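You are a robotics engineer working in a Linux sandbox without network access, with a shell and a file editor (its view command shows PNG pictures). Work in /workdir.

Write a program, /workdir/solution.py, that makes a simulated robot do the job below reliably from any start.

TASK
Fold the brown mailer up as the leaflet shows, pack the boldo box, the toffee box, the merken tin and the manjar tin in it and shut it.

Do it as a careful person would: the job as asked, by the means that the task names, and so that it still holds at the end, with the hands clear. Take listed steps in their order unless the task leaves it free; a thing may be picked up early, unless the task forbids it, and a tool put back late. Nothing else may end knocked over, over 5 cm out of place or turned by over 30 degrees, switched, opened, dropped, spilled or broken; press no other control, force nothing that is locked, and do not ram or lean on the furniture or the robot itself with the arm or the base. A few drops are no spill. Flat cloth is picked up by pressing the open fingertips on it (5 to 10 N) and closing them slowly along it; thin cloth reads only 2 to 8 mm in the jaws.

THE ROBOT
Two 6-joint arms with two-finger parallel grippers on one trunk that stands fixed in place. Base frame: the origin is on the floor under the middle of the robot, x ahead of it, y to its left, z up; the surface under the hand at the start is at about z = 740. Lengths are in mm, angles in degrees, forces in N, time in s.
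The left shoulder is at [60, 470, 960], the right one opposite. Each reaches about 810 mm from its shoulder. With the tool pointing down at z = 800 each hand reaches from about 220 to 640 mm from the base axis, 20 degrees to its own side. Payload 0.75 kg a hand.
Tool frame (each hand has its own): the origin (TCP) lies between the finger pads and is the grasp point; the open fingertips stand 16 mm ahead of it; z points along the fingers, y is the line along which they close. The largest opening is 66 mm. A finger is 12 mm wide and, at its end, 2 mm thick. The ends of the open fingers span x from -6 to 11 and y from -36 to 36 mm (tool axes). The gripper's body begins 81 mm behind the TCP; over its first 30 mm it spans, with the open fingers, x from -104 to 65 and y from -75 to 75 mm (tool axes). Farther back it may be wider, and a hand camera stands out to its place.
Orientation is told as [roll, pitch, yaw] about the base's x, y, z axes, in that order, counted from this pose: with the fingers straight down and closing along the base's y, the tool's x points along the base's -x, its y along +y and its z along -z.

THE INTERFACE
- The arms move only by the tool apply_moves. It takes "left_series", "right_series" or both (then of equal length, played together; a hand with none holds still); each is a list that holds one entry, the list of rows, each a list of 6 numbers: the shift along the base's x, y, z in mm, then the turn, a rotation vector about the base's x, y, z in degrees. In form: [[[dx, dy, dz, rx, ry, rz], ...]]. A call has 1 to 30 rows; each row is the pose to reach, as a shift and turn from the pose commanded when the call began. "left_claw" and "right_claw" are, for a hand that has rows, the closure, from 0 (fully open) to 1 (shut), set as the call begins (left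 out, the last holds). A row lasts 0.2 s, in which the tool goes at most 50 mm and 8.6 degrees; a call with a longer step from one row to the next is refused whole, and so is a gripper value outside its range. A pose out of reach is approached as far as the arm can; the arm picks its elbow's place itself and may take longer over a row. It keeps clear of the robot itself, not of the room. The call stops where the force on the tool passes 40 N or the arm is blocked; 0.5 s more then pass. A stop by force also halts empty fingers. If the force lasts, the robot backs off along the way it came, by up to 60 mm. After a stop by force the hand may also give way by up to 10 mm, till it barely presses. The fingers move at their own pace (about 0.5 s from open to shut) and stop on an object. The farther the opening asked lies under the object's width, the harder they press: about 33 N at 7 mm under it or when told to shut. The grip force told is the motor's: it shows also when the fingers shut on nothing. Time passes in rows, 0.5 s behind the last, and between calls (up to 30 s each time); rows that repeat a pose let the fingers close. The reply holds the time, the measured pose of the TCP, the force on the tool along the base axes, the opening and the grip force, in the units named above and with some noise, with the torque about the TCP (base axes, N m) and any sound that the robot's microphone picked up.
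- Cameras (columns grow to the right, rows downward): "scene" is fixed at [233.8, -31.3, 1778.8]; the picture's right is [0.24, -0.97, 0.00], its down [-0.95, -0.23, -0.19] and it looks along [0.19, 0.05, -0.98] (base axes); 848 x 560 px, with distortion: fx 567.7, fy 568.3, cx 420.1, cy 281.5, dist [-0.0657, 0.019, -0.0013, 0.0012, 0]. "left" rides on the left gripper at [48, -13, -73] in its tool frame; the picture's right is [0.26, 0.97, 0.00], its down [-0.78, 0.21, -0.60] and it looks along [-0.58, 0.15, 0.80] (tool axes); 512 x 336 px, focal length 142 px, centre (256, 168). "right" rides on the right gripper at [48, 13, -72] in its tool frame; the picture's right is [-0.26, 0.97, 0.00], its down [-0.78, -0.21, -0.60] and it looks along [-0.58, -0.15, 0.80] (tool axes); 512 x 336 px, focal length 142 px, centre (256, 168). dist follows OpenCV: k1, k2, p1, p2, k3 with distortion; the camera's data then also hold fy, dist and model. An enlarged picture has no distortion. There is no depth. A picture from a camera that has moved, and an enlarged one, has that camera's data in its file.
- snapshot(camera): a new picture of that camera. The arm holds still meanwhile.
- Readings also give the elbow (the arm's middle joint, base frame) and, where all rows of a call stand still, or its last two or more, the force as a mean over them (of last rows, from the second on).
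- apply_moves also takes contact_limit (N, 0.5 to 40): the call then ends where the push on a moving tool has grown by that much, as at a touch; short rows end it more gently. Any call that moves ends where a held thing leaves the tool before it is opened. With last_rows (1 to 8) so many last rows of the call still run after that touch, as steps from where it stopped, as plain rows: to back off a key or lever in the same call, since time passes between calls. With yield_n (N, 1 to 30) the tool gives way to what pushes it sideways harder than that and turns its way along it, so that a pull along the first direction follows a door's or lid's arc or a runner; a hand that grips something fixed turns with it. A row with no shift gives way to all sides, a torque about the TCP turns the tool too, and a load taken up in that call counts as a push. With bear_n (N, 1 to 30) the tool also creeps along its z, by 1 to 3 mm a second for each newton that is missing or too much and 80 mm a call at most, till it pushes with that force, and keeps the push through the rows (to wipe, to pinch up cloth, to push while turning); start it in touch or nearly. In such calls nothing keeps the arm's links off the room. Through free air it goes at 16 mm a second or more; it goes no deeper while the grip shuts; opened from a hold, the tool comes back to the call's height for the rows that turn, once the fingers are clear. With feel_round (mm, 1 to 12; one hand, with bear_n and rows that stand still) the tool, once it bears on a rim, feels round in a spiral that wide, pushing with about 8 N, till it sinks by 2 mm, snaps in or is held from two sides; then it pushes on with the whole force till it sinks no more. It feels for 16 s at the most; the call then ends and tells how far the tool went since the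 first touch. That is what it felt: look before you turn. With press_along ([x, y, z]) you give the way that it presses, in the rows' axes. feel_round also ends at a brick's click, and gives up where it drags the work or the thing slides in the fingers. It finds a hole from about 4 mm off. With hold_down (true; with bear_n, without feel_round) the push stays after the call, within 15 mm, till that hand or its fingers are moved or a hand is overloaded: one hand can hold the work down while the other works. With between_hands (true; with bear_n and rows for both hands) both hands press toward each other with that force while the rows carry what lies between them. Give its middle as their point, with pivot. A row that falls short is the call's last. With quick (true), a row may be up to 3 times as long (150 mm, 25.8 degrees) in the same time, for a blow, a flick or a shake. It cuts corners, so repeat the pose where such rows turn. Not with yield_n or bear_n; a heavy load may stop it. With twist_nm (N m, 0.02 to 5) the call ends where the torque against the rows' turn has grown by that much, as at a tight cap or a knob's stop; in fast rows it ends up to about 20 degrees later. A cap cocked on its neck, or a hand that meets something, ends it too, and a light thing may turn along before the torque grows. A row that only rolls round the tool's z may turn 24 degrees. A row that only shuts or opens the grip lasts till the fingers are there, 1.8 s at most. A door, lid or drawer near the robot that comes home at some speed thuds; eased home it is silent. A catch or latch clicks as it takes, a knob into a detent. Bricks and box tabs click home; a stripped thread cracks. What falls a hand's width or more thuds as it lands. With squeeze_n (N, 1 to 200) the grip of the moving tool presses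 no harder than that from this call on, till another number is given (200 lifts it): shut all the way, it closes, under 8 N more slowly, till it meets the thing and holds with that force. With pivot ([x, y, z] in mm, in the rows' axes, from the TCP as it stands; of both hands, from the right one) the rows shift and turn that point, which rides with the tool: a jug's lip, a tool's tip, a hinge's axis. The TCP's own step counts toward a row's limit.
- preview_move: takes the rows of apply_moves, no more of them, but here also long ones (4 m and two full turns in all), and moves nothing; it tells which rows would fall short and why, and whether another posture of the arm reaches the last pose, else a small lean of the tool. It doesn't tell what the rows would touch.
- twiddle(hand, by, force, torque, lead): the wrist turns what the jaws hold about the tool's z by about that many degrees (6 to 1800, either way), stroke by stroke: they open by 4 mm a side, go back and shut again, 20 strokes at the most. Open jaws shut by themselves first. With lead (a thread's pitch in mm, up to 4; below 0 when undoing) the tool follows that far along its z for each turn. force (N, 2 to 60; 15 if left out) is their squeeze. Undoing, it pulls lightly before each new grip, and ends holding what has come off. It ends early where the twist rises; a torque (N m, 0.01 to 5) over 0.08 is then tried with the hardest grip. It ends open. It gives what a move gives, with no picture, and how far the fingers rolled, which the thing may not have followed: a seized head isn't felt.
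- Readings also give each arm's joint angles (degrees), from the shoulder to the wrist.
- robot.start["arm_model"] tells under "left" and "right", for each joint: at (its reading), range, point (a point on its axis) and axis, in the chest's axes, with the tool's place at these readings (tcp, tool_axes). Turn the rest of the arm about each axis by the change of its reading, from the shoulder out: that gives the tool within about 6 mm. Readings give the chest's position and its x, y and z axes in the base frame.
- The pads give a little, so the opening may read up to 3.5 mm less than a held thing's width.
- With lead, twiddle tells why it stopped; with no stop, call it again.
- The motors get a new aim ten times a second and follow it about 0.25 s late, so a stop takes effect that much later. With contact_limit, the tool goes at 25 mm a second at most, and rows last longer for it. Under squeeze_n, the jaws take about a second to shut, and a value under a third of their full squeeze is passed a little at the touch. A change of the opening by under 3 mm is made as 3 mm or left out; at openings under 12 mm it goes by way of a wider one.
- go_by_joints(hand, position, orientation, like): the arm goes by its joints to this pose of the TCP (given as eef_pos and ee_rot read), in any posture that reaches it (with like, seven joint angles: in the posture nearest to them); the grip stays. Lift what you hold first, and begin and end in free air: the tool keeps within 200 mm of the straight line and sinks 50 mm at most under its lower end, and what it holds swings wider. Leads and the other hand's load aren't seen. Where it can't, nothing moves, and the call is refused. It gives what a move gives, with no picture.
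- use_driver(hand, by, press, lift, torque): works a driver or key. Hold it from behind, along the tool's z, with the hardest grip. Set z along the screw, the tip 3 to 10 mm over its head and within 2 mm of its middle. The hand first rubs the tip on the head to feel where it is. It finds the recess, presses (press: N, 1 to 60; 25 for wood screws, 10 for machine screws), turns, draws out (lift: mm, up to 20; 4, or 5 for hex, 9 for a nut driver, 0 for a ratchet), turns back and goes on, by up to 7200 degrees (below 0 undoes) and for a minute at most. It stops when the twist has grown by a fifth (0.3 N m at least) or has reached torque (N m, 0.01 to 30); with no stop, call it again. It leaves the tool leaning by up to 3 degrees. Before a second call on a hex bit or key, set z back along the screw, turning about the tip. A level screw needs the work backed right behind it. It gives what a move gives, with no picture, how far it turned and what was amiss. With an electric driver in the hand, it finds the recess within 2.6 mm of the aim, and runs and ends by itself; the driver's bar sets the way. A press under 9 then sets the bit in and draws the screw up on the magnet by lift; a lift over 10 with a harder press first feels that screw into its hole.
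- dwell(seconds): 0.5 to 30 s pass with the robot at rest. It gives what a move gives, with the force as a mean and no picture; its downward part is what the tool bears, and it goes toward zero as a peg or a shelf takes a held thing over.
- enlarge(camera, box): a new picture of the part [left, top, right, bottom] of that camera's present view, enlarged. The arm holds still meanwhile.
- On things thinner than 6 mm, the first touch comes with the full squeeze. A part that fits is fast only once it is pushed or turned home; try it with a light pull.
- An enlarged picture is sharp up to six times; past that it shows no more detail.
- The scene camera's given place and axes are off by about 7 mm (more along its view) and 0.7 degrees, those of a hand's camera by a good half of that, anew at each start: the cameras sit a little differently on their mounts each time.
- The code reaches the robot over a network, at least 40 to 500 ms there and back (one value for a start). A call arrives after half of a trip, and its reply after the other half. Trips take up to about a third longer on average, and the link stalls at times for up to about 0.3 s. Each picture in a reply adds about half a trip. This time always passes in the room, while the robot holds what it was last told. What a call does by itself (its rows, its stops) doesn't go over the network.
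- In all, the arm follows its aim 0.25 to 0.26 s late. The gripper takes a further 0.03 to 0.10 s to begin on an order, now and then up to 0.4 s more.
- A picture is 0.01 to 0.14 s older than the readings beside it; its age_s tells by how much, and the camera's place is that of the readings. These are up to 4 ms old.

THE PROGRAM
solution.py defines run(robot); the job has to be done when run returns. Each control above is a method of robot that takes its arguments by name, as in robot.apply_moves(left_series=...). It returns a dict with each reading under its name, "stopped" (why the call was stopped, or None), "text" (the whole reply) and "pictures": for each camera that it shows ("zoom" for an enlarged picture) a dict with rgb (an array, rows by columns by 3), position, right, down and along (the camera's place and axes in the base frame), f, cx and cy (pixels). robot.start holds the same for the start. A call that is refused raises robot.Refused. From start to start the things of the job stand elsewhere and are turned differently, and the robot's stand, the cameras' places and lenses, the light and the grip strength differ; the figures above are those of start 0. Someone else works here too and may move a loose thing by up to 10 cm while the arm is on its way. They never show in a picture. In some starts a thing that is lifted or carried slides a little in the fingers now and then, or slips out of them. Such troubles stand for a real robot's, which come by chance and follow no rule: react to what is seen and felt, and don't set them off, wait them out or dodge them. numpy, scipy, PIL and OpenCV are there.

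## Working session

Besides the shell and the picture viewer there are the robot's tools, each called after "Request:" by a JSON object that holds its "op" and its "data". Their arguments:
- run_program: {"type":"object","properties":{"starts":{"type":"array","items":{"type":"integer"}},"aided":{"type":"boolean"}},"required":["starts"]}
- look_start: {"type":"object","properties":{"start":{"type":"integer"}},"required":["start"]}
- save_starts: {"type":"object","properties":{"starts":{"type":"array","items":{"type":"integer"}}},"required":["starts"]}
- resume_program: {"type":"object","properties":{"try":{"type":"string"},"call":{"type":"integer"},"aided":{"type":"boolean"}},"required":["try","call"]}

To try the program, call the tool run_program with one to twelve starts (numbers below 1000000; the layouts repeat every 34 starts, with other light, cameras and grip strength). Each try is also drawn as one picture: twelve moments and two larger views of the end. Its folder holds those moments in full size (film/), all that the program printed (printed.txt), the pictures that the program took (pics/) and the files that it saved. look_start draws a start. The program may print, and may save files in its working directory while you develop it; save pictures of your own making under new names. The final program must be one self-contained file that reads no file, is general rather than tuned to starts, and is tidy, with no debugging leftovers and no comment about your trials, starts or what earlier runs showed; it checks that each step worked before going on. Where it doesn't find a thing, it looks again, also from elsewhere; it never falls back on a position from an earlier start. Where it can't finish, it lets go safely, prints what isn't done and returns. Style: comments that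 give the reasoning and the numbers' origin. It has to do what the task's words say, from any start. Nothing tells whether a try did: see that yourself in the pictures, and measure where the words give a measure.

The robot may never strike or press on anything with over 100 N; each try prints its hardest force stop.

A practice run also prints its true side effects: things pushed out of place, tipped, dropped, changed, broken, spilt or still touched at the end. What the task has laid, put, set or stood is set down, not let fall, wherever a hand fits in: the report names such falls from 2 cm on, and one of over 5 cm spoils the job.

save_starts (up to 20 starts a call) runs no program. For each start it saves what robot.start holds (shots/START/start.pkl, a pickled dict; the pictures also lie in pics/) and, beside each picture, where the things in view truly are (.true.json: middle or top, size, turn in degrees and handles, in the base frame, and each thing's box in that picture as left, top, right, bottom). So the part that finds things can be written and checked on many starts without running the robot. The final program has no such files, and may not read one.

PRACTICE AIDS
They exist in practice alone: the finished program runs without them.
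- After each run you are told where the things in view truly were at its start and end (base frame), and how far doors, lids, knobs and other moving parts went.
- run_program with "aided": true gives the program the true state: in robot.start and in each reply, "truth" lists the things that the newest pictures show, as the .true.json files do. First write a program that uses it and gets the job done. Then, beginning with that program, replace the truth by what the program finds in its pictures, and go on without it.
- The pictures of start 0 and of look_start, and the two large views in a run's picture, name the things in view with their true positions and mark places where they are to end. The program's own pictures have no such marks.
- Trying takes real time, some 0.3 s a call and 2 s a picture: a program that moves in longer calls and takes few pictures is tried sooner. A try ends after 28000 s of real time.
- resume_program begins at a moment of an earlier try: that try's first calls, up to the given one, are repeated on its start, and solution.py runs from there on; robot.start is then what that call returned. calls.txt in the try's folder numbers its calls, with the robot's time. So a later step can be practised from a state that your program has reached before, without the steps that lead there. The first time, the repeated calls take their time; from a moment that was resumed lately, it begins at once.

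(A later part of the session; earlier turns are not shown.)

```bash
cd /workdir; cat src/p1_base.py; cat src/p2_model.py
```

```text
import re

import cv2
import numpy as np
from scipy.ndimage import map_coordinates
from scipy.spatial.transform import Rotation

X, Y, Z = np.eye(3)
DOWN = np.diag([-1.0, 1, -1])       # tool axes with the fingers straight down, closing along y
TIP = np.array([2.5, 0, 16.0])      # midway between the fingertips, in tool axes
HANDS = ('left', 'right')
SIDE = {'left': 1, 'right': -1}


class Failed(Exception):
    """A step could not be done; the text says which."""


def vec(*a):
    return np.array(a, float)


def unit(v):
    return v / np.linalg.norm(v)


def rot(axis, deg=1.0):
    """Rotation matrix of the rotation vector axis * deg (degrees)."""
    x, y, z = np.radians(np.asarray(axis, float) * deg)
    a = (x * x + y * y + z * z) ** 0.5 + 1e-12
    k = np.array([[0, -z, y], [z, 0, -x], [-y, x, 0]]) / a
    return np.eye(3) + np.sin(a) * k + (1 - np.cos(a)) * k @ k


def rvec(R):
    return np.degrees(Rotation.from_matrix(R).as_rotvec())


def cross(a, b):
    return a[..., [1, 2, 0]] * b[..., [2, 0, 1]] - a[..., [2, 0, 1]] * b[..., [1, 2, 0]]


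def refine(misses, x, prior, spread, tolerances):
    """Gauss-Newton steps on misses (in units of their noise), with x held near its prior. Each step
    discounts the misses beyond its tolerance. Returns x and its remaining spread."""
    for tolerance in tolerances:
        r = misses(x)
        J = np.column_stack([(misses(x + 0.01 * step) - r) / 0.01 for step in np.diag(spread)])
        weight = 1 / (1 + (r / tolerance) ** 2)
        inverse = np.linalg.inv(J.T @ (weight[:, None] * J) + np.eye(len(x)))
        x = x - spread * (inverse @ (J.T @ (weight * r) + (x - prior) / spread))
    return x, spread * np.sqrt(np.diag(inverse))


def tool(azimuth, tilt, spin=0.0):
    """Tool axes with the fingers tilted from straight down toward the azimuth, then spun about
    themselves. With no spin the jaws close sideways, at +-90 in the plane of the tilt."""
    return rot(Z, azimuth) @ rot(Y, -tilt) @ DOWN @ rot(Z, spin)


def given_pose(picture):
    """A camera's place and its axes (right, down, along) as the robot tells them."""
    axes = np.column_stack([picture['right'], picture['down'], picture['along']])
    return np.array(picture['position'], float), Rotation.from_matrix(axes).as_matrix()


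# ---------------------------------------------------------------- the arms

class Arm:
    """One arm: where its tool truly is for given readings, and what to command to get there."""

    JOINTS = [0, 1, 3, 4, 5, 6]     # the third of the seven listed joints is a dummy
    # Corrections to the readings, with their expected size: joint zeros (deg), give under
    # gravity (deg per N m), the hand camera's seat (mm, deg) and the arm's foot (mm, deg).
    PRIOR = np.r_[np.zeros(6), 0, 0.25, 0.2, 0, 0, np.zeros(12)]
    SPREAD = np.r_[1, 1, 1, 3, 3, 3, 0.1, 0.2, 0.3, 0.3, 0.3, 3, 3, 3, 0.4, 0.4, 0.4, 10, 10, 10, 0.6, 0.6, 0.6]
    GIVE = vec(0.7, 0.16, 0.14, 0.85, 0.35, 2.0)     # of the joints' servos, degrees per N m

    def __init__(self, hand, start):
        model = start['arm_model'][hand]
        chest = np.array(start['chest position'], float)
        self.hand = hand
        self.zero = np.array(model['at'])[self.JOINTS]
        self.range = np.array(model['range'])[self.JOINTS]
        self.points = np.array(model['point'])[self.JOINTS] + chest
        self.axes = np.array([unit(a) for a in np.array(model['axis'])[self.JOINTS]])
        self.tcp = np.array(model['tcp']) + chest
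        self.tcp_axes = Rotation.from_matrix(np.array(model['tool_axes']).T).as_matrix()
        self.wrist = self.tcp_axes.T @ (self.tcp - self.points[4]) + TIP     # from the wrist to the tip
        self.fix = self.PRIOR.copy()
        self.offset = (-8 * Z, np.eye(3))       # the robot itself allows for about so much sag
        self.parked = self.solve(self.chain, vec(330, 380 * SIDE[hand], 950), DOWN, self.zero)
        self.read(start)
        self.restart()

    def chain(self, q):
        """Tip, tool axes, Jacobian (per degree) and gravity torques at joint angles q."""
        R, t, A, P = np.eye(3), np.zeros(3), np.zeros((6, 3)), np.zeros((6, 3))
        for i in range(6):
            A[i], P[i] = R @ self.axes[i], R @ self.points[i] + t
            r = rot(self.axes[i], q[i] - self.zero[i])
            t, R = t + R @ (self.points[i] - r @ self.points[i]), R @ r
        tcp, R = R @ self.tcp + t, R @ self.tcp_axes
        tip = tcp + R @ TIP
        # Link masses (kg) and their middles, estimated for an arm of this size.
        mass = vec(0, 0.8, 0.35, 0.4, 0.15, 0.65)
        middle = np.array([P[0], 0.3 * P[1] + 0.7 * P[2], (P[2] + P[3]) / 2, (P[3] + P[4]) / 2,
                           P[4] + 45 * R[:, 2], tcp + R @ vec(-15, 0, -105)])
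        lever = np.cumsum((mass[:, None] * middle)[::-1], 0)[::-1] - np.cumsum(mass[::-1])[::-1, None] * P
        gravity = 9.81e-3 * (A * cross(lever, -Z)).sum(1)
        return tip, R, np.vstack([np.radians(cross(A, tip - P)).T, A.T]), gravity

    def true(self, q, fix=None):
        """Like chain, for where the tool truly is when the joints read q."""
        fix = self.fix if fix is None else fix
        gravity = self.chain(q)[3]
        tip, R, J, _ = self.chain(q + fix[:6] + np.r_[0, fix[6:11]] * gravity)
        foot, turn = self.points[1], rot(fix[20:23])
        return foot + turn @ (tip - foot) + fix[17:20], turn @ R, J, gravity

    @staticmethod
    def solve(model, tip, R, q):
        """Joint angles near q at which the model reaches the pose, or None."""
        for _ in range(25):
            p, Q, J, _ = model(q)
            miss = np.r_[tip - p, rvec(R @ Q.T)]
            if np.abs(miss).max() < 0.02:
                return q
            step = np.linalg.solve(J.T @ J + 1e-5 * np.eye(6), J.T @ miss)
            q = q + step * min(1, 25 / np.abs(step).max())
        return None

    def reach(self, tip, R, q):
        """Joint readings for a true pose, or None if it lies within 4 degrees of a joint's stop."""
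        q = self.solve(self.true, tip, R, q)
        inside = q is not None and (q > self.range[:, 0] + 4).all() and (q < self.range[:, 1] - 4).all()
        return q if inside else None

    def posture(self, tip, R, flipped):
        """Joint readings for a true pose, with the wrist bent its usual way or the other; or None."""
        wrist = tip - R @ self.wrist
        q = self.solve(self.chain, wrist + DOWN @ self.wrist, DOWN, self.zero)
        for roll, spin in ((0, 0), (70, 0), (-70, 0), (0, 120), (140, -120), (-140, 120)):
            found = None if q is None else self.solve(self.true, tip, R, np.r_[q[:3], roll, 50, spin])
            if found is not None:
                if (found[4] < 0) != flipped:
                    found = found * (1, 1, 1, 1, -1, 1) + (0, 0, 0, 180, 0, 180)
                return self.reach(tip, R, (found + 180) % 360 - 180)
        return None

    def read(self, reply):
        R = Rotation.from_euler('xyz', reply[self.hand + '_ee_rot'], degrees=True).as_matrix() @ DOWN
        self.reading = (np.array(reply[self.hand + '_eef_pos']) + R @ TIP, R)
        joints = np.array(reply[self.hand + '_joint angles'])[self.JOINTS]
        q = self.solve(self.chain, *self.reading, joints)
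        self.q = joints if q is None else q
        self.tip, self.R = self.true(self.q)[:2]
        self.force = np.array(reply[self.hand + '_contact_force'])
        self.width = reply[self.hand + '_gripper_width']

    def restart(self):
        """Take the present pose as the commanded one, as the robot does after a stop."""
        self.command = self.reading
        self.aim, self.push = (self.tip, self.R), np.zeros(3)
        self.aim_q, self.strain, self.drag = self.q.copy(), np.zeros(6), np.zeros(6)

    def strain_for(self, q, push):
        """How far the soft joints must be commanded beyond q for the tip to push with that force."""
        return self.GIVE * (np.degrees(self.chain(q)[2][:3].T) @ push / 1000)

    def command_for(self, q, strain, drag):
        """The pose to command so that the joints come to rest at q. Each joint stops short by its
        friction on the side it comes from (drag, -1 to 1) and sags under gravity. The numbers
        (degrees, and degrees per N m) were fitted to readings of free moves."""
        gravity = self.chain(q)[3]
        friction = vec(0.09, 0.28 + 0.07 * abs(gravity[1]), 0.45, 0.22, 0.2, 0.18)
        tip, R = self.chain(q + strain + friction * drag - vec(0, 0.15, 0.07, 0.4, 0.25, 0) * gravity)[:2]
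        return tip + self.offset[0], self.offset[1] @ R

    def learn(self):
        """In free air, what is left between aim and pose is an offset of the command."""
        tip, R = self.chain(self.aim_q)[:2]
        self.offset = (self.offset[0] + tip - self.reading[0], R @ self.reading[1].T @ self.offset[1])
        self.aim_q = self.q.copy()

    def seat(self, picture):
        """The hand camera's nominal place and axes, from the tip and in tool axes."""
        tip, R = self.reading
        place, axes = given_pose(picture)
        return R.T @ (place - tip), R.T @ axes

    def camera(self, q, seat, fix=None):
        """The hand camera's true place and axes."""
        fix = self.fix if fix is None else fix
        tip, R = self.true(q, fix)[:2]
        return tip + R @ (seat[0] + fix[11:14]), R @ rot(fix[14:17]) @ seat[1]

    def calibrate(self, sights):
        """Fit the corrections to (joints, seat, measured camera pose); returns the misses in mm."""
        def misses(fix):
            poses = [(self.camera(q, seat, fix), seen) for q, seat, seen in sights]
            return np.array([np.r_[p - seen[0], 3 * rvec(R @ seen[1].T)] for (p, R), seen in poses])

        # A picture places the camera to about 0.4 mm; one degree counts as 3 mm.
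        self.fix = refine(lambda f: misses(f).ravel() / 0.4, self.fix, self.PRIOR, self.SPREAD, (30, 4, 2.5, 2.5))[0]
        self.tip, self.R = self.true(self.q)[:2]
        self.aim = self.true(self.aim_q)[:2]
        return np.linalg.norm(misses(self.fix), axis=1)


class Rig:
    """Moves the fingertips along paths given in true coordinates."""

    def __init__(self, robot):
        self.robot = robot
        self.arm = {h: Arm(h, robot.start) for h in HANDS}

    def take(self, reply):
        if 'left_eef_pos' in reply:
            for arm in self.arm.values():
                arm.read(reply)
        return reply

    def plan(self, ways, speed):
        """Rows for each hand. A way point is (tip, axes) or (tip, axes, force to push with);
        None keeps the tip or the axes as they are."""
        last = {h: (a.aim, a.push, a.aim_q, a.strain, a.drag) for h, a in self.arm.items() if h in ways}
        rows = {h: [] for h in ways}
        for i in range(max(len(w) for w in ways.values())):
            legs = {}
            for h, way in ways.items():
                (p0, R0), f0 = last[h][:2]
                p1, R1, f1 = (*way[min(i, len(way) - 1)], np.zeros(3))[:3]
                legs[h] = (np.zeros(3) if p1 is None else p1 - p0, np.zeros(3) if R1 is None else rvec(R1 @ R0.T), f1 - f0)
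            # A row lasts 0.2 s; 6.5 degrees leave room under the limit of 8.6 for friction's share.
            count = max(max(np.linalg.norm(leg, axis=1) / (0.2 * speed, 6.5, 5)) for leg in legs.values())
            count = max(1, int(np.ceil(count - 1e-6)))
            for h, (shift, turn, rise) in legs.items():
                for _ in range(count):
                    (p, R), push, q0, strain0, drag = last[h]
                    pose, push = (p + shift / count, rot(turn, 1 / count) @ R), push + rise / count
                    q = self.arm[h].reach(*pose, q0)
                    if q is None:
                        raise Failed(f'the {h} hand cannot reach {np.round(pose[0])}')
                    strain = self.arm[h].strain_for(q, push)
                    last[h] = (pose, push, q, strain, np.clip(drag + (q + strain - q0 - strain0) / 0.04, -1, 1))
                    rows[h].append(last[h])
        return rows

    def move(self, ways, speed=150, claw=None, hold=0, free=False, carrying=False, **options):
        """Play way points of one or both hands; returns why the robot stopped, or None.
        free says that the move ends touching nothing, so its miss can be learned from."""
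        rows = self.plan(ways, speed)
        steps = {h: [(row, self.arm[h].command_for(*row[2:])) for row in r + r[-1:] * hold] for h, r in rows.items()}
        for _ in range(40):
            steps = self.within_limits(steps)
            call = dict(options)
            for h, step in steps.items():
                tip, R = self.arm[h].command
                call[h + '_series'] = [[np.r_[p - Q @ TIP - tip + R @ TIP, rvec(Q @ R.T)].tolist() for _, (p, Q) in step[:30]]]
                if claw and h in claw:
                    call[h + '_claw'] = float(claw[h])
            reply = self.take(self.robot.apply_moves(**call))
            stop = reply['stopped'] or ('out of reach' if 'out of reach' in reply['text'] else None)
            if stop and (carrying or 'left the tool' not in stop):
                for arm in self.arm.values():
                    arm.restart()
                return stop
            # Card that gives way between the fingers is told as a lost load; the move then goes on.
            row = re.search(r'in row (\d+)', reply['text']) if stop else None
            done = max(1, int(row[1]) - 1) if row else 30
            for h, step in steps.items():
                arm = self.arm[h]
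                (arm.aim, arm.push, arm.aim_q, arm.strain, arm.drag), arm.command = step[:done][-1]
            steps = {h: step[done:] for h, step in steps.items()}
            rest = len(next(iter(steps.values())))
            if stop:        # a stop takes the push off both hands
                for h, arm in self.arm.items():
                    same = ((arm.aim, arm.push, arm.aim_q, arm.strain, arm.drag), arm.command)
                    steps[h], arm.command = steps.get(h) or [same] * max(rest, 1), arm.reading
            elif not rest:
                break
        for h in (ways if free is True else free or ()):
            self.arm[h].learn()
        return None

    def within_limits(self, steps):
        """Split the rows that the corrections have made longer than 50 mm or 8.6 degrees."""
        out = {h: [] for h in steps}
        last = {h: self.arm[h].command for h in steps}
        for both in zip(*steps.values()):
            legs = {h: (p - last[h][0], rvec(R @ last[h][1].T)) for h, (_, (p, R)) in zip(steps, both)}
            parts = 1 + int(max(max(np.linalg.norm(d) / 46, np.linalg.norm(w) / 8.4) for d, w in legs.values()))
            for h, (row, command) in zip(steps, both):
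                out[h] += [(row, (last[h][0] + legs[h][0] * k / parts, rot(legs[h][1], k / parts) @ last[h][1]))
                           for k in range(1, parts + 1)]
                last[h] = command
        return out

    def swing(self, hand, q, halvings=3):
        """Go by the joints to the angles q, through free air; a way that is refused as too wide is halved."""
        arm = self.arm[hand]
        if np.abs(q - arm.aim_q).max() < 3:
            return
        tip, R = arm.command_for(q, 0, 0)
        angles = Rotation.from_matrix(R @ DOWN).as_euler('xyz', degrees=True)
        try:
            reply = self.take(self.robot.go_by_joints(hand=hand, position=(tip - R @ TIP).tolist(),
                                                      orientation=angles.tolist(), like=np.insert(q, 2, 0).tolist()))
        except self.robot.Refused:
            if not halvings:
                raise Failed(f'the {hand} arm finds no way to {np.round(tip)}')
            half = (arm.aim_q + q) / 2
            half[4] = np.copysign(max(abs(half[4]), 12), half[4])       # a straight wrist has no clear posture
            self.swing(hand, half, halvings - 1)
            return self.swing(hand, q, halvings - 1)
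        arm.restart()
        if reply['stopped']:
            raise Failed(f'the {hand} arm was stopped on its way')
        arm.command, arm.aim, arm.aim_q = (tip, R), arm.true(q)[:2], q

    def park(self, hand):
        """Take the hand up and aside, out of the other's way and of the scene camera's view."""
        arm = self.arm[hand]
        self.swing(hand, np.r_[arm.parked[:3], arm.aim_q[3:]])

    def travel(self, hand, tip, R, flipped=False):
        """Bring the hand to a pose in free air. The wrist is turned round at the parking place."""
        arm = self.arm[hand]
        q = arm.posture(tip, R, flipped)
        if q is None:
            raise Failed(f'the {hand} hand cannot reach {np.round(tip)}')
        if np.abs(q - arm.aim_q)[3:].max() > 45:
            self.park(hand)
            self.swing(hand, np.r_[arm.parked[:3], q[3:]])
        self.swing(hand, q)

    def settle(self, hands, within=0.8):
        """Repeat the last aim in free air till the tips are that close to it."""
        for _ in range(3):
            off = [h for h in hands if np.linalg.norm(self.arm[h].tip - self.arm[h].aim[0]) > within]
            if not off:
                break
            self.move({h: [(None, None)] for h in off}, free=True)

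    def picture(self, camera):
        return self.take(self.robot.snapshot(camera=camera))['pictures'][camera]

# ---------------------------------------------------------------- the mailer

# Flat blank, measured in enlarged pictures: u runs from the floor's middle toward the lid, v to the
# left, w up from the card's middle plane. A panel: its parent, a point and the direction of its
# crease (a positive turn folds it up), and its outline; the left half is given, the right mirrored.
CARD = 2.8
FRONT, LID, TUCK, TUCK_END = 56.5, 115.4, 225.0, 276.5          # creases along u
WING, EAR, OUTER, TOP, INNER, INNER_END = 91.8, 99.8, 103.4, 162.3, 169.0, 224.5    # along v
FRONT_END = 114.0
ACROSS = {
    'floor': (None, None, None, [(FRONT, OUTER), (-FRONT, OUTER)]),
    'front': ('floor', (-FRONT, 0), Y, [(-FRONT, EAR), (-FRONT_END, EAR), (-FRONT_END, 11), (-106, 7), (-104, 0)]),
    'back': ('floor', (FRONT, 0), -Y, [(LID, EAR), (FRONT, EAR)]),
    'lid': ('back', (LID, 0), -Y, [(TUCK, WING), (LID, WING)]),
    'tuck': ('lid', (TUCK, 0), -Y, [(TUCK_END, 66), (274.9, 74), (270.3, 80.8), (263.5, 85.4), (255.5, 87), (TUCK, 87)]),
}
SIDEWAYS = {
    'front ear': ('front', (0, EAR), X, [(-59.5, EAR), (-59.5, 146.5), (-64, 151), (-97, 151), (-111, 127), (-112.5, EAR)]),
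    'back ear': ('back', (0, EAR), X, [(112.5, EAR), (111, 127), (97, 151), (64, 151), (59.5, 146.5), (59.5, EAR)]),
    'outer': ('floor', (0, OUTER), X, [(57.5, OUTER), (57.5, TOP), (-57.5, TOP), (-57.5, OUTER)]),
    'top': ('outer', (0, TOP), X, [(53.5, TOP), (53.5, INNER), (-53.5, INNER), (-53.5, TOP)]),
    'inner': ('top', (0, INNER), X, [(53.2, INNER), (50, INNER_END), (-50, INNER_END), (-53.2, INNER)]),
    'wing': ('lid', (0, WING), X, [(218, WING), (200, 141), (164, 141), (141, 127), (129.5, 116.5), (122, 107), (116.5, WING)]),
}


def all_panels():
    panels = {}
    for name, (parent, point, axis, half) in ACROSS.items():
        panels[name] = (parent, point, axis, np.array(half + [(u, -v) for u, v in half[::-1] if v]))
    for hand, s in SIDE.items():
        for name, (parent, point, axis, outline) in SIDEWAYS.items():
            parent = parent if parent in ACROSS else f'{hand} {parent}'
            panels[f'{hand} {name}'] = (parent, (0, s * point[1]), s * axis, np.array(outline[::s]) * (1, s))
    return panels


PANELS = all_panels()


class Mailer:
    """Where the mailer lies and how far each crease is folded."""

    def __init__(self, origin, yaw, folds=None):
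        self.origin, self.yaw = np.array(origin, float), yaw       # the table under the floor's middle
        self.folds = {name: 0.0 for name in PANELS if name != 'floor'} | (folds or {})

    def but(self, folds):
        return Mailer(self.origin, self.yaw, self.folds | folds)

    def at(self, u, v, z=0.0):
        """A point given in the mailer's own axes, z above the table."""
        return self.origin + rot(Z, self.yaw) @ vec(u, v, z)

    def along(self, u, v, z=0.0):
        return rot(Z, self.yaw) @ vec(u, v, z)

    def own(self, point):
        return rot(Z, -self.yaw) @ (point - self.origin)

    def frame(self, name):
        """Turn and shift that take a panel's flat (u, v, w) to the base frame."""
        parent, point, axis, _ = PANELS[name]
        if parent is None:
            return rot(Z, self.yaw), self.origin + CARD / 2 * Z
        R, t = self.frame(parent)
        turn, point = rot(axis, self.folds[name]), vec(*point, 0)
        return R @ turn, t + R @ (point - turn @ point)

    def on(self, name, u, v, w=0.0):
        R, t = self.frame(name)
        return R @ vec(u, v, w) + t
```

```bash
cd /workdir; cat dev/harness.py; cat dev/x0.py dev/x1.py dev/x2.py; cat dev/mk.py dev/dry.py dev/lg.sh
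```

```text
# ---------------------------------------------------------------- practice harness
import pickle, base64, traceback, builtins
np.set_printoptions(precision=1, suppress=True, linewidth=220)
_log = open('log.txt', 'w')
def log(*a): builtins.print(*a, file=_log, flush=True)
TRUTH = {}; CALLS = [0]; MARKS = {}; LAST = {}
SHORT = {'left': 'L', 'right': 'R', 'front': 'f', 'back': 'b', 'outer': 'out', 'inner': 'in', 'wall': '', 'lid wing': 'wing', ' flap': '', ' ': ''}
def short(k):
    for a, b in SHORT.items(): k = k.replace(a, b)
    return k
def note_truth(r):
    for t in r.get('truth') or []: TRUTH[t['name'].replace('brown mailer ', '')] = dict(t, call=CALLS[0])
def angles(tag=''):
    if 'brown mailer' not in TRUTH: return
    m = TRUTH['brown mailer']
    log('   >>', tag, m['centre'], m['yaw'] + 90, 'tilt', m['tilt'], ' '.join(f"{short(k)}={t['now']:.0f}" for k, t in sorted(TRUTH.items()) if abs(t.get('now', 0)) > 0.9))
def show(rig, tag, hs=HANDS, M=None):
    f = (lambda p: p) if M is None else M
    log(f"[{CALLS[0]}] {tag}", *[f"| {h[0]} {f(rig.arm[h].tip)} err {rig.arm[h].tip - rig.arm[h].aim[0]} F {np.round(rig.arm[h].force).astype(int)} w {rig.arm[h].width:.1f}" for h in hs])
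class Logged:
    def __init__(s, robot): s._r = robot; s.start = robot.start; s.Refused = robot.Refused; note_truth(robot.start)
    def __getattr__(s, k):
        f = getattr(s._r, k)
        def g(*a, **kw):
            r = f(*a, **kw); CALLS[0] += 1; note_truth(r); LAST['r'] = r
            extra = [l for l in r['text'].split('\n') if l and not l.startswith(('t:', 'stops so far', 'left_', 'right_', 'chest', 'left joints', 'right joints', 'truth', 'picture'))]
            if extra and k not in ('snapshot', 'enlarge'): log(f'   ![{CALLS[0]}]', ' / '.join(extra)[:300])
            return r
        return g
def _flat(o):
    if isinstance(o, Logged) or type(o).__name__ == 'Watched': return ('@robot',)
    if globals().get(type(o).__name__) is type(o): return ('@obj', id(o), type(o).__name__, _flat(o.__dict__))
    if type(o) is dict: return {k: _flat(v) for k, v in o.items()}
    if type(o) in (list, tuple): return type(o)(_flat(v) for v in o)
    return o
def _build(o, robot, seen):
    if type(o) is tuple and o and isinstance(o[0], str) and o[0] == '@robot': return robot
    if type(o) is tuple and o and isinstance(o[0], str) and o[0] == '@obj':
        if o[1] not in seen:
            c = globals()[o[2]]; seen[o[1]] = x = c.__new__(c); x.__dict__.update(_build(o[3], robot, seen))
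        return seen[o[1]]
    if type(o) is dict: return {k: _build(v, robot, seen) for k, v in o.items()}
    if type(o) in (list, tuple): return type(o)(_build(v, robot, seen) for v in o)
    return o
def mark(name, obj):
    """state to resume from"""
    sc = {k: v for k, v in LAST.get('scene', {}).items() if k != 'rgb'}
    MARKS[name] = (CALLS[0], pickle.dumps((_flat(obj), TRUTH, sc)))
    pickle.dump(MARKS, open('marks.pkl', 'wb')); log(f'--- mark {name} at call {CALLS[0]}')
def restore(robot):
    CALLS[0] = RESUME[0]; obj, truth, sc = pickle.loads(base64.b64decode(RESUME[1]))
    TRUTH.update(truth); note_truth(robot.start); LAST['scene'] = sc
    out = _build(obj, robot, {})
    for h, a in getattr(out, 'rig', out).arm.items():
        a.wrist = a.tcp_axes.T @ (a.tcp - a.points[4]) + TIP; a.parked = a.solve(a.chain, vec(330, 380 * SIDE[h], 950), DOWN, a.zero)
    return out
def zoom(rig, P, half=150):
    p = LAST.get('scene') or rig.robot.start['pictures'].get('scene') or rig.picture('scene'); LAST['scene'] = p
    d = np.array(P) - p['position']; z = d @ p['along']
    c = vec(p['cx'] + p['f'] * (d @ p['right']) / z, p['cy'] + p['f'] * (d @ p['down']) / z); w = half * p['f'] / z
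    return rig.take(rig.robot.enlarge(camera='scene', box=[int(c[0] - 1.5 * w), int(c[1] - w), int(c[0] + 1.5 * w), int(c[1] + w)]))['pictures']['zoom']
def true_frame():
    m = TRUTH['brown mailer']; return vec(*m['centre'][:2], 740), rot(Z, m['yaw'] + 90)
def M(u, v, z=0.):
    o, R = true_frame(); return o + R @ vec(u, v, z)
def Mi(p):
    o, R = true_frame(); return R.T @ (p - o)
def guarded(f):
    def run(robot):
        try: f(Logged(robot))
        except Exception: log(traceback.format_exc()[-900:]); builtins.print('EXC', traceback.format_exc()[-200:])
    return run
def truth_mailer():
    m = TRUTH['brown mailer']; f = {}
    for k, t in TRUTH.items():
        if 'now' in t:
            n = k.replace(' wall top', ' top').replace(' wall', '').replace('lid wing', 'wing').replace(' flap', ''); f[n] = t['now']
    out = Mailer([*m['centre'][:2], 740], m['yaw'] + 90, f)
    l, r = TRUTH.get('left wall top'), TRUTH.get('right wall top')
    if l and r and l['now'] > 70 and r['now'] > 70:
        fresh = [(t['centre'][:2], p) for t, p in ((l, (0, 100.3)), (r, (0, -100.3)), (TRUTH['front wall'], (-56.5, 0)), (TRUTH['back wall'], (56.5, 0))) if t['call'] > m['call']]
        if len(fresh) > 1:
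            a, b = [np.array([complex(*f[i]) for f in fresh]) for i in (0, 1)]; w = ((a - a.mean()) * (b - b.mean()).conj()).sum(); w /= abs(w); c = a.mean() - w * b.mean()
            out = Mailer([c.real, c.imag, 740], round(float(np.degrees(np.angle(w))), 1), f)
    for name, e, kids in (('back', 1, ('lid', 'left lid wing', 'right lid wing', 'left back ear', 'right back ear')), ('front', -1, ('left front ear', 'right front ear'))):
        age = TRUTH.get(name + ' wall', {}).get('call', -1)
        for k in kids:
            t = TRUTH.get(k)
            if t and t.get('call', -1) > age and abs(t['now']) < 12 and abs(f.get('lid', 0)) < 3:
                p = out.own(np.array(t['centre'])); age = t['call']; out.folds[name] = np.degrees(np.arctan2(p[2] - 1.4, e * p[0] - FRONT))
    return out
def lean(m, az, tilt, s):
    """tool for the hand of side s; az: direction the fingers point to, in the mailer's axes; jaws close in the plane of the tilt"""
    return tool(m.yaw + az, tilt, -90 * s)
def finger(point, R, width, outward):
    return point - R[:, 1] * np.sign(R[:, 1] @ outward) * width / 2
SNAP = set(); STRICT = True
HAND = {1: 'left', -1: 'right'}
def mover(rig):
    def go(tag, ways, speed=100, flip=False, **k):
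        if tag in ('over', 'above', 'pin above'):
            for h, w in ways.items(): rig.travel(h, *w[0][:2], flip)
        r = rig.move(ways, speed, **k); keep = LAST['r']
        if tag in SNAP: rig.robot.snapshot(camera='scene')
        LAST['r'] = keep; m = truth_mailer()
        log(f'[{CALLS[0]}]', tag, *[f"{h[0]} {m.own(rig.arm[h].tip)} e {rig.arm[h].tip - rig.arm[h].aim[0]} F {np.round(rig.arm[h].force).astype(int)} w{rig.arm[h].width:.0f}" for h in ways],
            *[f"(o {np.round(a.force).astype(int)})" for h, a in rig.arm.items() if h not in ways and a.tip[2] < 810], '|', m.origin[:2], m.yaw, TRUTH['brown mailer']['tilt'], ' '.join(f'{short(k)}={v:.0f}' for k, v in m.folds.items() if abs(v) > 1.5))
        if r and 'force' in r and STRICT: raise Failed(r)
        return r
    go.rig = rig
    return go
def low(R, width=0):
    return 8 * abs(R[2, 0]) + (width / 2 + 2) * abs(R[2, 1])
def hold(go, m, H, u, v, R, force=15):
    go('above', {H: [(m.at(u, v, 30), R)]}, 200, claw={H: 1}, free=True)
    go('hold', {H: [(m.at(u, v, CARD + low(R)), None), (None, None, -force * Z)]}, 60)
class Flap:
    def __init__(s, hinge, out, L, R): s.hinge, s.out, s.L, s.R = hinge, out, L, R
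    def pad(s, h, z, push=np.zeros(3)):
        return (finger(s.hinge + h * s.out + (z + 8 * abs(s.R[2, 0])) * Z, s.R, 66, s.out), s.R, push)
    def arc(s, th, f=8, d=0):
        c, n = np.cos(np.radians(th)), np.sin(np.radians(th))
        return s.pad(s.L * c + 1.4 * n, 1.4 + s.L * n - 1.4 * c - d, -f * (c * s.out + n * Z))
    def where(s, arm):
        p = arm.tip + arm.R[:, 1] * np.sign(arm.R[:, 1] @ s.out) * 33 - s.hinge; h, z = p @ s.out, p[2] - 8 * abs(s.R[2, 0]); return f'(r {np.hypot(h, z - 1.4) - s.L:.1f} z {z:.1f} a {np.degrees(np.arctan2(z, h)):.0f})'
def padlift(rig, go, flaps, top=42, F=8):
    def each(f): return {h: f(k) for h, k in flaps.items()}
    def where(): log('   at', *[k.where(rig.arm[h]) for h, k in flaps.items()])
    go('above', each(lambda k: [k.pad(k.L + 3, 40)]), 200, claw=each(lambda k: 0), free=list(flaps))
    go('pre', each(lambda k: [k.pad(k.L + 3, 10)]), free=list(flaps))
    go('touch', each(lambda k: [k.pad(k.L + 3, 0), k.pad(k.L + 3, 0, -5 * Z)]), 40); where()
    go('push', each(lambda k: [k.pad(k.L, 0, -6 * Z - 5 * k.out), k.pad(k.L, 0, -6 * Z - F * k.out)]), 40); where()
    if STEP:
        for t in (0, 4, 8, 14, 20, 30, 40, top + 8): go(f'lift{t}', each(lambda k: [k.arc(t, F)]), 40); where()
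    else: go('lift', each(lambda k: [k.arc(t, F) for t in np.arange(0, top + 11, 4)]), 40, hold=3); where()
    go('off', each(lambda k: [k.arc(top, F), k.arc(top - 8, 5), k.arc(top - 16, 2), k.pad(k.L + 7, k.L * 0.35), k.pad(k.L + 7, 5)]), 40)
STEP = False
def begin(robot):
    rig = Rig(robot); c = TRUTH['brown mailer']['centre']; n = {313: 20, 358: 23, 333: 14}[int(c[0])]
    for h in HANDS:
        a = rig.arm[h]; a.fix = np.array(FIX[n][h]); a.read(robot.start); a.restart()
    rig.move({h: [(vec(330, 250 * s, 900), DOWN)] for h, s in SIDE.items()}, 200, free=True)
    rig.picture('scene')
    return rig
def edgeroll(rig, go, h, P, o, L, R0, th0, tops, S=15, N=16, b=5, wait=0, release=True, pin=None):
    """P: point on the crease at the table; o: outward; L: crease to edge"""
    a = cross(o, Z); c, n = np.cos(np.radians(th0)), np.sin(np.radians(th0))
    edge = L * c + 1.4 * n; w0 = min(66, edge + b + 3.5 + 8 * n); pre = -3.5 if th0 < 5 else 0
    B = P - (b + 1) * o + (CARD + 7 * abs(R0[2, 0]) + (1.2 if pre else 0)) * Z
    def pose(r, w, push=0, up=0, slip=0):
        T = rot(a, r); return (B + slip * o + T @ ((w / 2 + 1) * o + up * Z), T @ R0, -push * Z)
    go('over', {h: [pose(pre, w0, 0, 90)]}, 200, claw={h: 1 - w0 / 66}, squeeze_n=200)
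    go('above', {h: [pose(pre, w0, 0, 20 + L * n)]}, 150, free=[h])
    go('pre', {h: [pose(pre, w0, 0, 8)]}, 60, free=[h])
    go('down', {h: [pose(pre, w0), pose(pre, w0, N)]}, 40)
    w = edge + b - 2
    go('shut', {h: [pose(pre, w, N, 0, 1)]}, 40, claw={h: 1 - (edge - 7) / 66}, squeeze_n=S, hold=5)
    if pre: B = B - 1.2 * Z
    for r in tops:
        w = rig.arm[h].width + 2; slip = np.clip(edge + b - w, 0, b)
        if go(f'roll{r}', {h: [pose(x, w, N, 0, slip) for x in np.linspace(pre, r, 5)[1:]]}, 60): break
        pre = r
        log('      T', LAST['r'][h + '_wrist_torque'], 'rot err', rvec(rig.arm[h].R @ rig.arm[h].aim[1].T))
    if pin: pin()
    if wait: rig.take(rig.robot.dwell(seconds=wait))
    if release:
        back = (0.57 if wait else 0.5) * (th0 + pre) - th0 + 2
        w = rig.arm[h].width + 2; slip = np.clip(edge + b - w, 0, b)
        go('back', {h: [pose(x, w, N, 0, slip) for x in np.linspace(pre, back, 5)[1:]] + [pose(back, w, 6, 0, slip)]}, 60)
        w1 = min(66, w + 3)
        go('open', {h: [pose(back, w1, 0, 1, slip)]}, 60, claw={h: 1 - w1 / 66}, hold=3)
        go('up', {h: [pose(back, w1, 0, 70, slip)]}, 100)
    return pose
def faceroll(rig, go, h, P, o, L, R0, th0, tops, r=15, N=10, wait=0):
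    a = cross(o, Z); H = P + 1.4 * Z; c, n = np.cos(np.radians(th0)), np.sin(np.radians(th0))
    def pose(th, push=0, up=0):
        T = rot(a, th - 90); return (H + T @ ((r + up) * Z), T @ R0, -push * Z)
    w0 = min(66, (L - r) * c + 26); mid = (L + r) / 2 * c
    go('over', {h: [(H + mid * o + 95 * Z, R0)]}, 200, claw={h: 1 - w0 / 66}, squeeze_n=200, free=[h])
    go('down', {h: [(H + mid * o + r * Z, R0)]}, 80, free=[h])
    go('shut', {h: [pose(90)]}, 25, claw={h: 1}, hold=4)
    th = 90
    for t in tops:
        if go(f'roll{t}', {h: [pose(x, N) for x in np.linspace(th, t, 5)[1:]]}, 60): break
        th = t; log('      T', LAST['r'][h + '_wrist_torque'], 'rot err', rvec(rig.arm[h].R @ rig.arm[h].aim[1].T))
    for _ in range(int(np.ceil(wait / 30))): rig.take(rig.robot.dwell(seconds=min(wait, 30)))
    go('held', {h: [pose(th, N)]})
    go('back', {h: [pose(x, N) for x in np.linspace(th, 88, 6)[1:]] + [pose(88)]}, 60)
    go('open', {h: [pose(85)]}, 60, claw={h: 1 - 24 / 66}, hold=3)
    go('up', {h: [pose(85, 0, 70)]}, 100)
def drag(rig, go, m, goal, N=8, u=-15):
    def ways(f): return {h: f(s) for h, s in SIDE.items()}
    def P(k, s, z, push=0):
        d = goal.at(u, 148 * s) - m.at(u, 148 * s)
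        return (k.at(u, 148 * s, z), tool(k.yaw - 90 * s, 13, 180), push * (0.35 * d / max(15, np.linalg.norm(d)) * (k is not m) - Z))
    go('above', ways(lambda s: [(m.at(u, 200 * s, 150), P(m, s, 0)[1]), P(m, s, 70), P(m, s, 15)]), 200, claw=ways(lambda s: 1), free=True)
    go('press', ways(lambda s: [P(m, s, CARD + 2), P(m, s, CARD + 2, N)]), 50)
    mids = [Mailer(m.origin + k * (goal.origin - m.origin), m.yaw + k * (goal.yaw - m.yaw)) for k in np.linspace(0, 1, 7)[1:]]
    for k in mids[1::2]: go('drag', ways(lambda s: [P(k, s, CARD + 2, N)]), 50)
    for _ in range(3):
        miss = {h: (P(goal, s, 0)[0] - rig.arm[h].tip) * (1, 1, 0) for h, s in SIDE.items()}
        if max(np.linalg.norm(d) for d in miss.values()) < 3: break
        go('more', {h: [(rig.arm[h].aim[0] + 0.8 * miss[h], None, rig.arm[h].push)] for h in HANDS}, 30)
    if 'DRY' in globals(): TRUTH['brown mailer'].update(centre=list(goal.origin), yaw=goal.yaw - 90)
    go('up', {h: [(rig.arm[h].tip, None), (rig.arm[h].tip + 90 * Z + goal.along(0, 30 * s), None)] for h, s in SIDE.items()}, 80)
def sideroll(rig, go, s, e, tops, tau=33, v=131, r=36, N=6, wait=0, entry=47, pin=None, unpin=None, S=200):
    m = truth_mailer(); flip = e > 0; arm = rig.arm[HAND[s]]
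    h = HAND[s]; a = cross(m.along(e, 0), Z); H = m.at(e * FRONT, s * v, 1.4); R0 = rot(m.along(1, 0), -s * tau) @ tool(m.yaw, 0, 90 * s if flip else -90 * s)
    def pose(th, push=0, back=0):
        T = rot(a, th - 90); return (H + T @ (r * Z - back * R0[:, 2]), T @ R0, -push * Z)
    go('over', {h: [pose(70, 0, 110), pose(entry + 8, 0, 70)]}, 200, flip, claw={h: 0}, squeeze_n=S, free=[h])
    if pin: pin()
    go('pre', {h: [pose(entry + 4, 0, 35)]}, 60, free=[h])
    go('in', {h: [pose(entry + 2, 0, 10), pose(entry)]}, 40)
    go('half', {h: [pose(entry + 2)]}, 25, claw={h: 0.55}, hold=4)
    go('shut', {h: [pose(entry + 4)]}, 25, claw={h: 1}, hold=6)
    go('rise', {h: [pose(entry + 10, N)]}, 40)
    if unpin: unpin()
    th = entry + 10
    for t in tops:
        if go(f'roll{t}', {h: [pose(x, N) for x in np.linspace(th, t, 5)[1:]]}, 60): break
        th = t; log('      T', LAST['r'][h + '_wrist_torque'], 'rot err', rvec(arm.R @ arm.aim[1].T), arm.q)
    for _ in range(int(np.ceil(wait / 30))): rig.take(rig.robot.dwell(seconds=min(wait, 30)))
    go('held', {h: [pose(th, N)]})
    go('back', {h: [pose(x, N) for x in np.linspace(th, 84, 8)[1:]] + [pose(84)]}, 60)
    go('open', {h: [pose(82)]}, 60, claw={h: 1 - 36 / 66}, hold=3)
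    go('out', {h: [pose(82, 0, 50), (pose(82, 0, 110)[0] + m.along(0, 30 * s), None)]}, 100)
def park(go, h): go.rig.park(h)

def pin(go, s, u=0, v=85, force=10, tilt=20):
    m = truth_mailer(); R = tool(m.yaw - 90 * s, tilt, 180); H = HAND[s]
    go('pin above', {H: [(m.at(u, s * v + s * 30, 110), R), (m.at(u, s * v, 15), R)]}, 200, claw={H: 1}, free=True)
    go('pin', {H: [(m.at(u, s * v, CARD + low(R)), None), (None, None, -force * Z)]}, 60)
def unpin(rig, go, s):
    a = rig.arm[HAND[s]]; go('unpin', {HAND[s]: [(None, None), (a.aim[0] - 120 * a.R[:, 2], None)]}, 120)
"""mk.py experiment.py [rundir mark]: builds ../solution.py"""
import sys,glob,pickle,base64,os
os.chdir('/workdir/dev')
parts=[open(f).read() for f in sorted(glob.glob('../src/p*.py'))]+[open('harness.py').read()]
fix=pickle.load(open('fix.pkl','rb'))
parts.append('FIX = '+repr({s:{h:[round(float(x),3) for x in v] for h,v in d.items()} for s,d in fix.items()})+'\n')
if len(sys.argv)>2:
    d=sys.argv[2]; d=d if os.path.isdir(d) else glob.glob(f'../runs/{d}*')[0]
    n,b=pickle.load(open(d+'/marks.pkl','rb'))[sys.argv[3]]
    parts.append(f'RESUME = ({n}, {base64.b64encode(b)!r})\n'); print('resume',os.path.basename(d),'call',n)
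else: parts.append('RESUME = None\n')
parts+=[open(sys.argv[1]).read(),open('dog.py').read()]
src='\n'.join(parts); compile(src,'solution.py','exec'); open('../solution.py','w').write(src)
"""dry run of ../solution.py (a resume build) on a kinematic stand-in; catches exceptions and reach errors"""
import os,pickle,base64,copy,sys
os.makedirs('/workdir/tmp/dry',exist_ok=True); os.chdir('/workdir/tmp/dry')
G={'__name__':'sol','DRY':1}; exec(compile(open('/workdir/solution.py').read(),'solution.py','exec'),G); globals().update({k:G[k] for k in ('np','Rotation','rot','DOWN','TIP','HANDS')})
O={}; exec(open('/workdir/dev/off.py').read(),O); WATCH=os.environ.get('WATCH','lid,tuck,wing').split(','); HITS={}
def check(s,h):
    a=s.arm[h]; tip,R=a.true(s.q[h])[:2]; m=G['truth_mailer'](); other=[k for k in HANDS if k!=h][0]
    for c in O['clear'](m,h,tip,R,s.w[h],(other,*s.arm[other].true(s.q[other])[:2],s.w[other]),lim=6).split(', '):
        k,d=c.rsplit(' ',1)
        if k=='hands' and int(d)<25 or 'plate' in k or 'table' in k and not k.startswith('fing') or any(w in k for w in WATCH):
            key=(G['CALLS'][0]+1,h[0]); HITS.setdefault(key,{}); HITS[key][k]=min(HITS[key].get(k,99),int(d))
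class Fake:
    n=0
    class Refused(Exception): pass
    def __init__(s):
        o=G['_build'](pickle.loads(base64.b64decode(G['RESUME'][1]))[0],None,{}); rig=getattr(o,'rig',o); s.arm=rig.arm
        s.cmd={h:(a.command[0]-a.command[1]@TIP,a.command[1]) for h,a in s.arm.items()}; s.w={h:a.width for h,a in s.arm.items()}; s.q={h:a.q for h,a in s.arm.items()}
        s.start=s.reply()
    def reply(s):
        r={'text':'','stopped':None,'pictures':{k:{'position':np.array([0,0,1700.]),'along':np.array([0,0,-1.]),'right':np.array([0,-1.,0]),'down':np.array([-1.,0,0]),'f':500,'cx':0,'cy':0,'rgb':np.zeros((336,512,3),'u1')} for k in('scene','zoom','left','right')}}
        for h,a in s.arm.items():
            p,R=a.chain(s.q[h])[:2]; r[h+'_eef_pos']=p-R@TIP; r[h+'_ee_rot']=Rotation.from_matrix(R@DOWN.T).as_euler('xyz',degrees=True)
            r[h+'_joint angles']=np.insert(s.q[h],2,0); r[h+'_contact_force']=[0,0,0]; r[h+'_wrist_torque']=[0,0,0]; r[h+'_gripper_width']=s.w[h]; r[h+'_grip_force']=0
        return r
    def apply_moves(s,**k):
        for h,a in s.arm.items():
            if h+'_series' not in k: continue
            p0,R0=s.cmd[h]
            for row in np.array(k[h+'_series'][0]):
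                p,R=p0+row[:3],rot(row[3:])@R0; q=a.solve(a.chain,p+R@TIP,R,s.q[h])
                if q is None: print('no ik',h,p); continue
                if np.abs(q-s.q[h]).max()>25: print('fast joints',h,np.round(s.q[h]),np.round(q))
                s.q[h]=q; s.n+=1
                if s.n%2==0: check(s,h)
            s.cmd[h]=(p,R); check(s,h)
            if h+'_claw' in k: s.w[h]=66*(1-k[h+'_claw'])
        return s.reply()
    def go_by_joints(s,hand,position,orientation,like):
        q0=s.q[hand]
        for k in np.linspace(0,1,9)[1:]: s.q[hand]=q0+k*(np.delete(like,2)-q0); check(s,hand)
        s.q[hand]=np.delete(like,2); s.cmd[hand]=(np.array(position),Rotation.from_euler('xyz',orientation,degrees=True).as_matrix()@DOWN); return s.reply()
    def __getattr__(s,k): return lambda *a,**kw: s.reply()
G['Arm'].command_for=lambda a,q,strain,drag: a.chain(q+0*strain)[:2]
G['_inner_run'](Fake())
L=open('log.txt').read().split('\n'); print('\n'.join(l[:150] for l in L[-(4 if any('Traceback' in l or 'Error' in l or 'Failed' in l for l in L) else 2):])); print([l.split()[1] for l in L if l.startswith('[')][-3:])

tags={int(k[1]):k[2] for k in (__import__("re").match(r"\[(\d+)\] (\S+)",l) for l in L) if k}
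for (n,h),d in HITS.items(): print(n,tags.get(n,tags.get(n+1)),h,d)
#!/bin/bash
# compact log of the last run; $1: extra sed
grep -v "[a-z0-9]\. [lr] \|over \|above\|   at\|park\|unpin" $(/workdir/dev/last.sh)/log.txt | sed 's/ e \[[^]]*\]//g; s/  */ /g; s/\[ /[/g; s/ \]/]/g' | sed "s/[LR][fb]ear=\(89\|90\) //g; s/[LR]out=\(89\|90\) //g" | cut -c1-190
```

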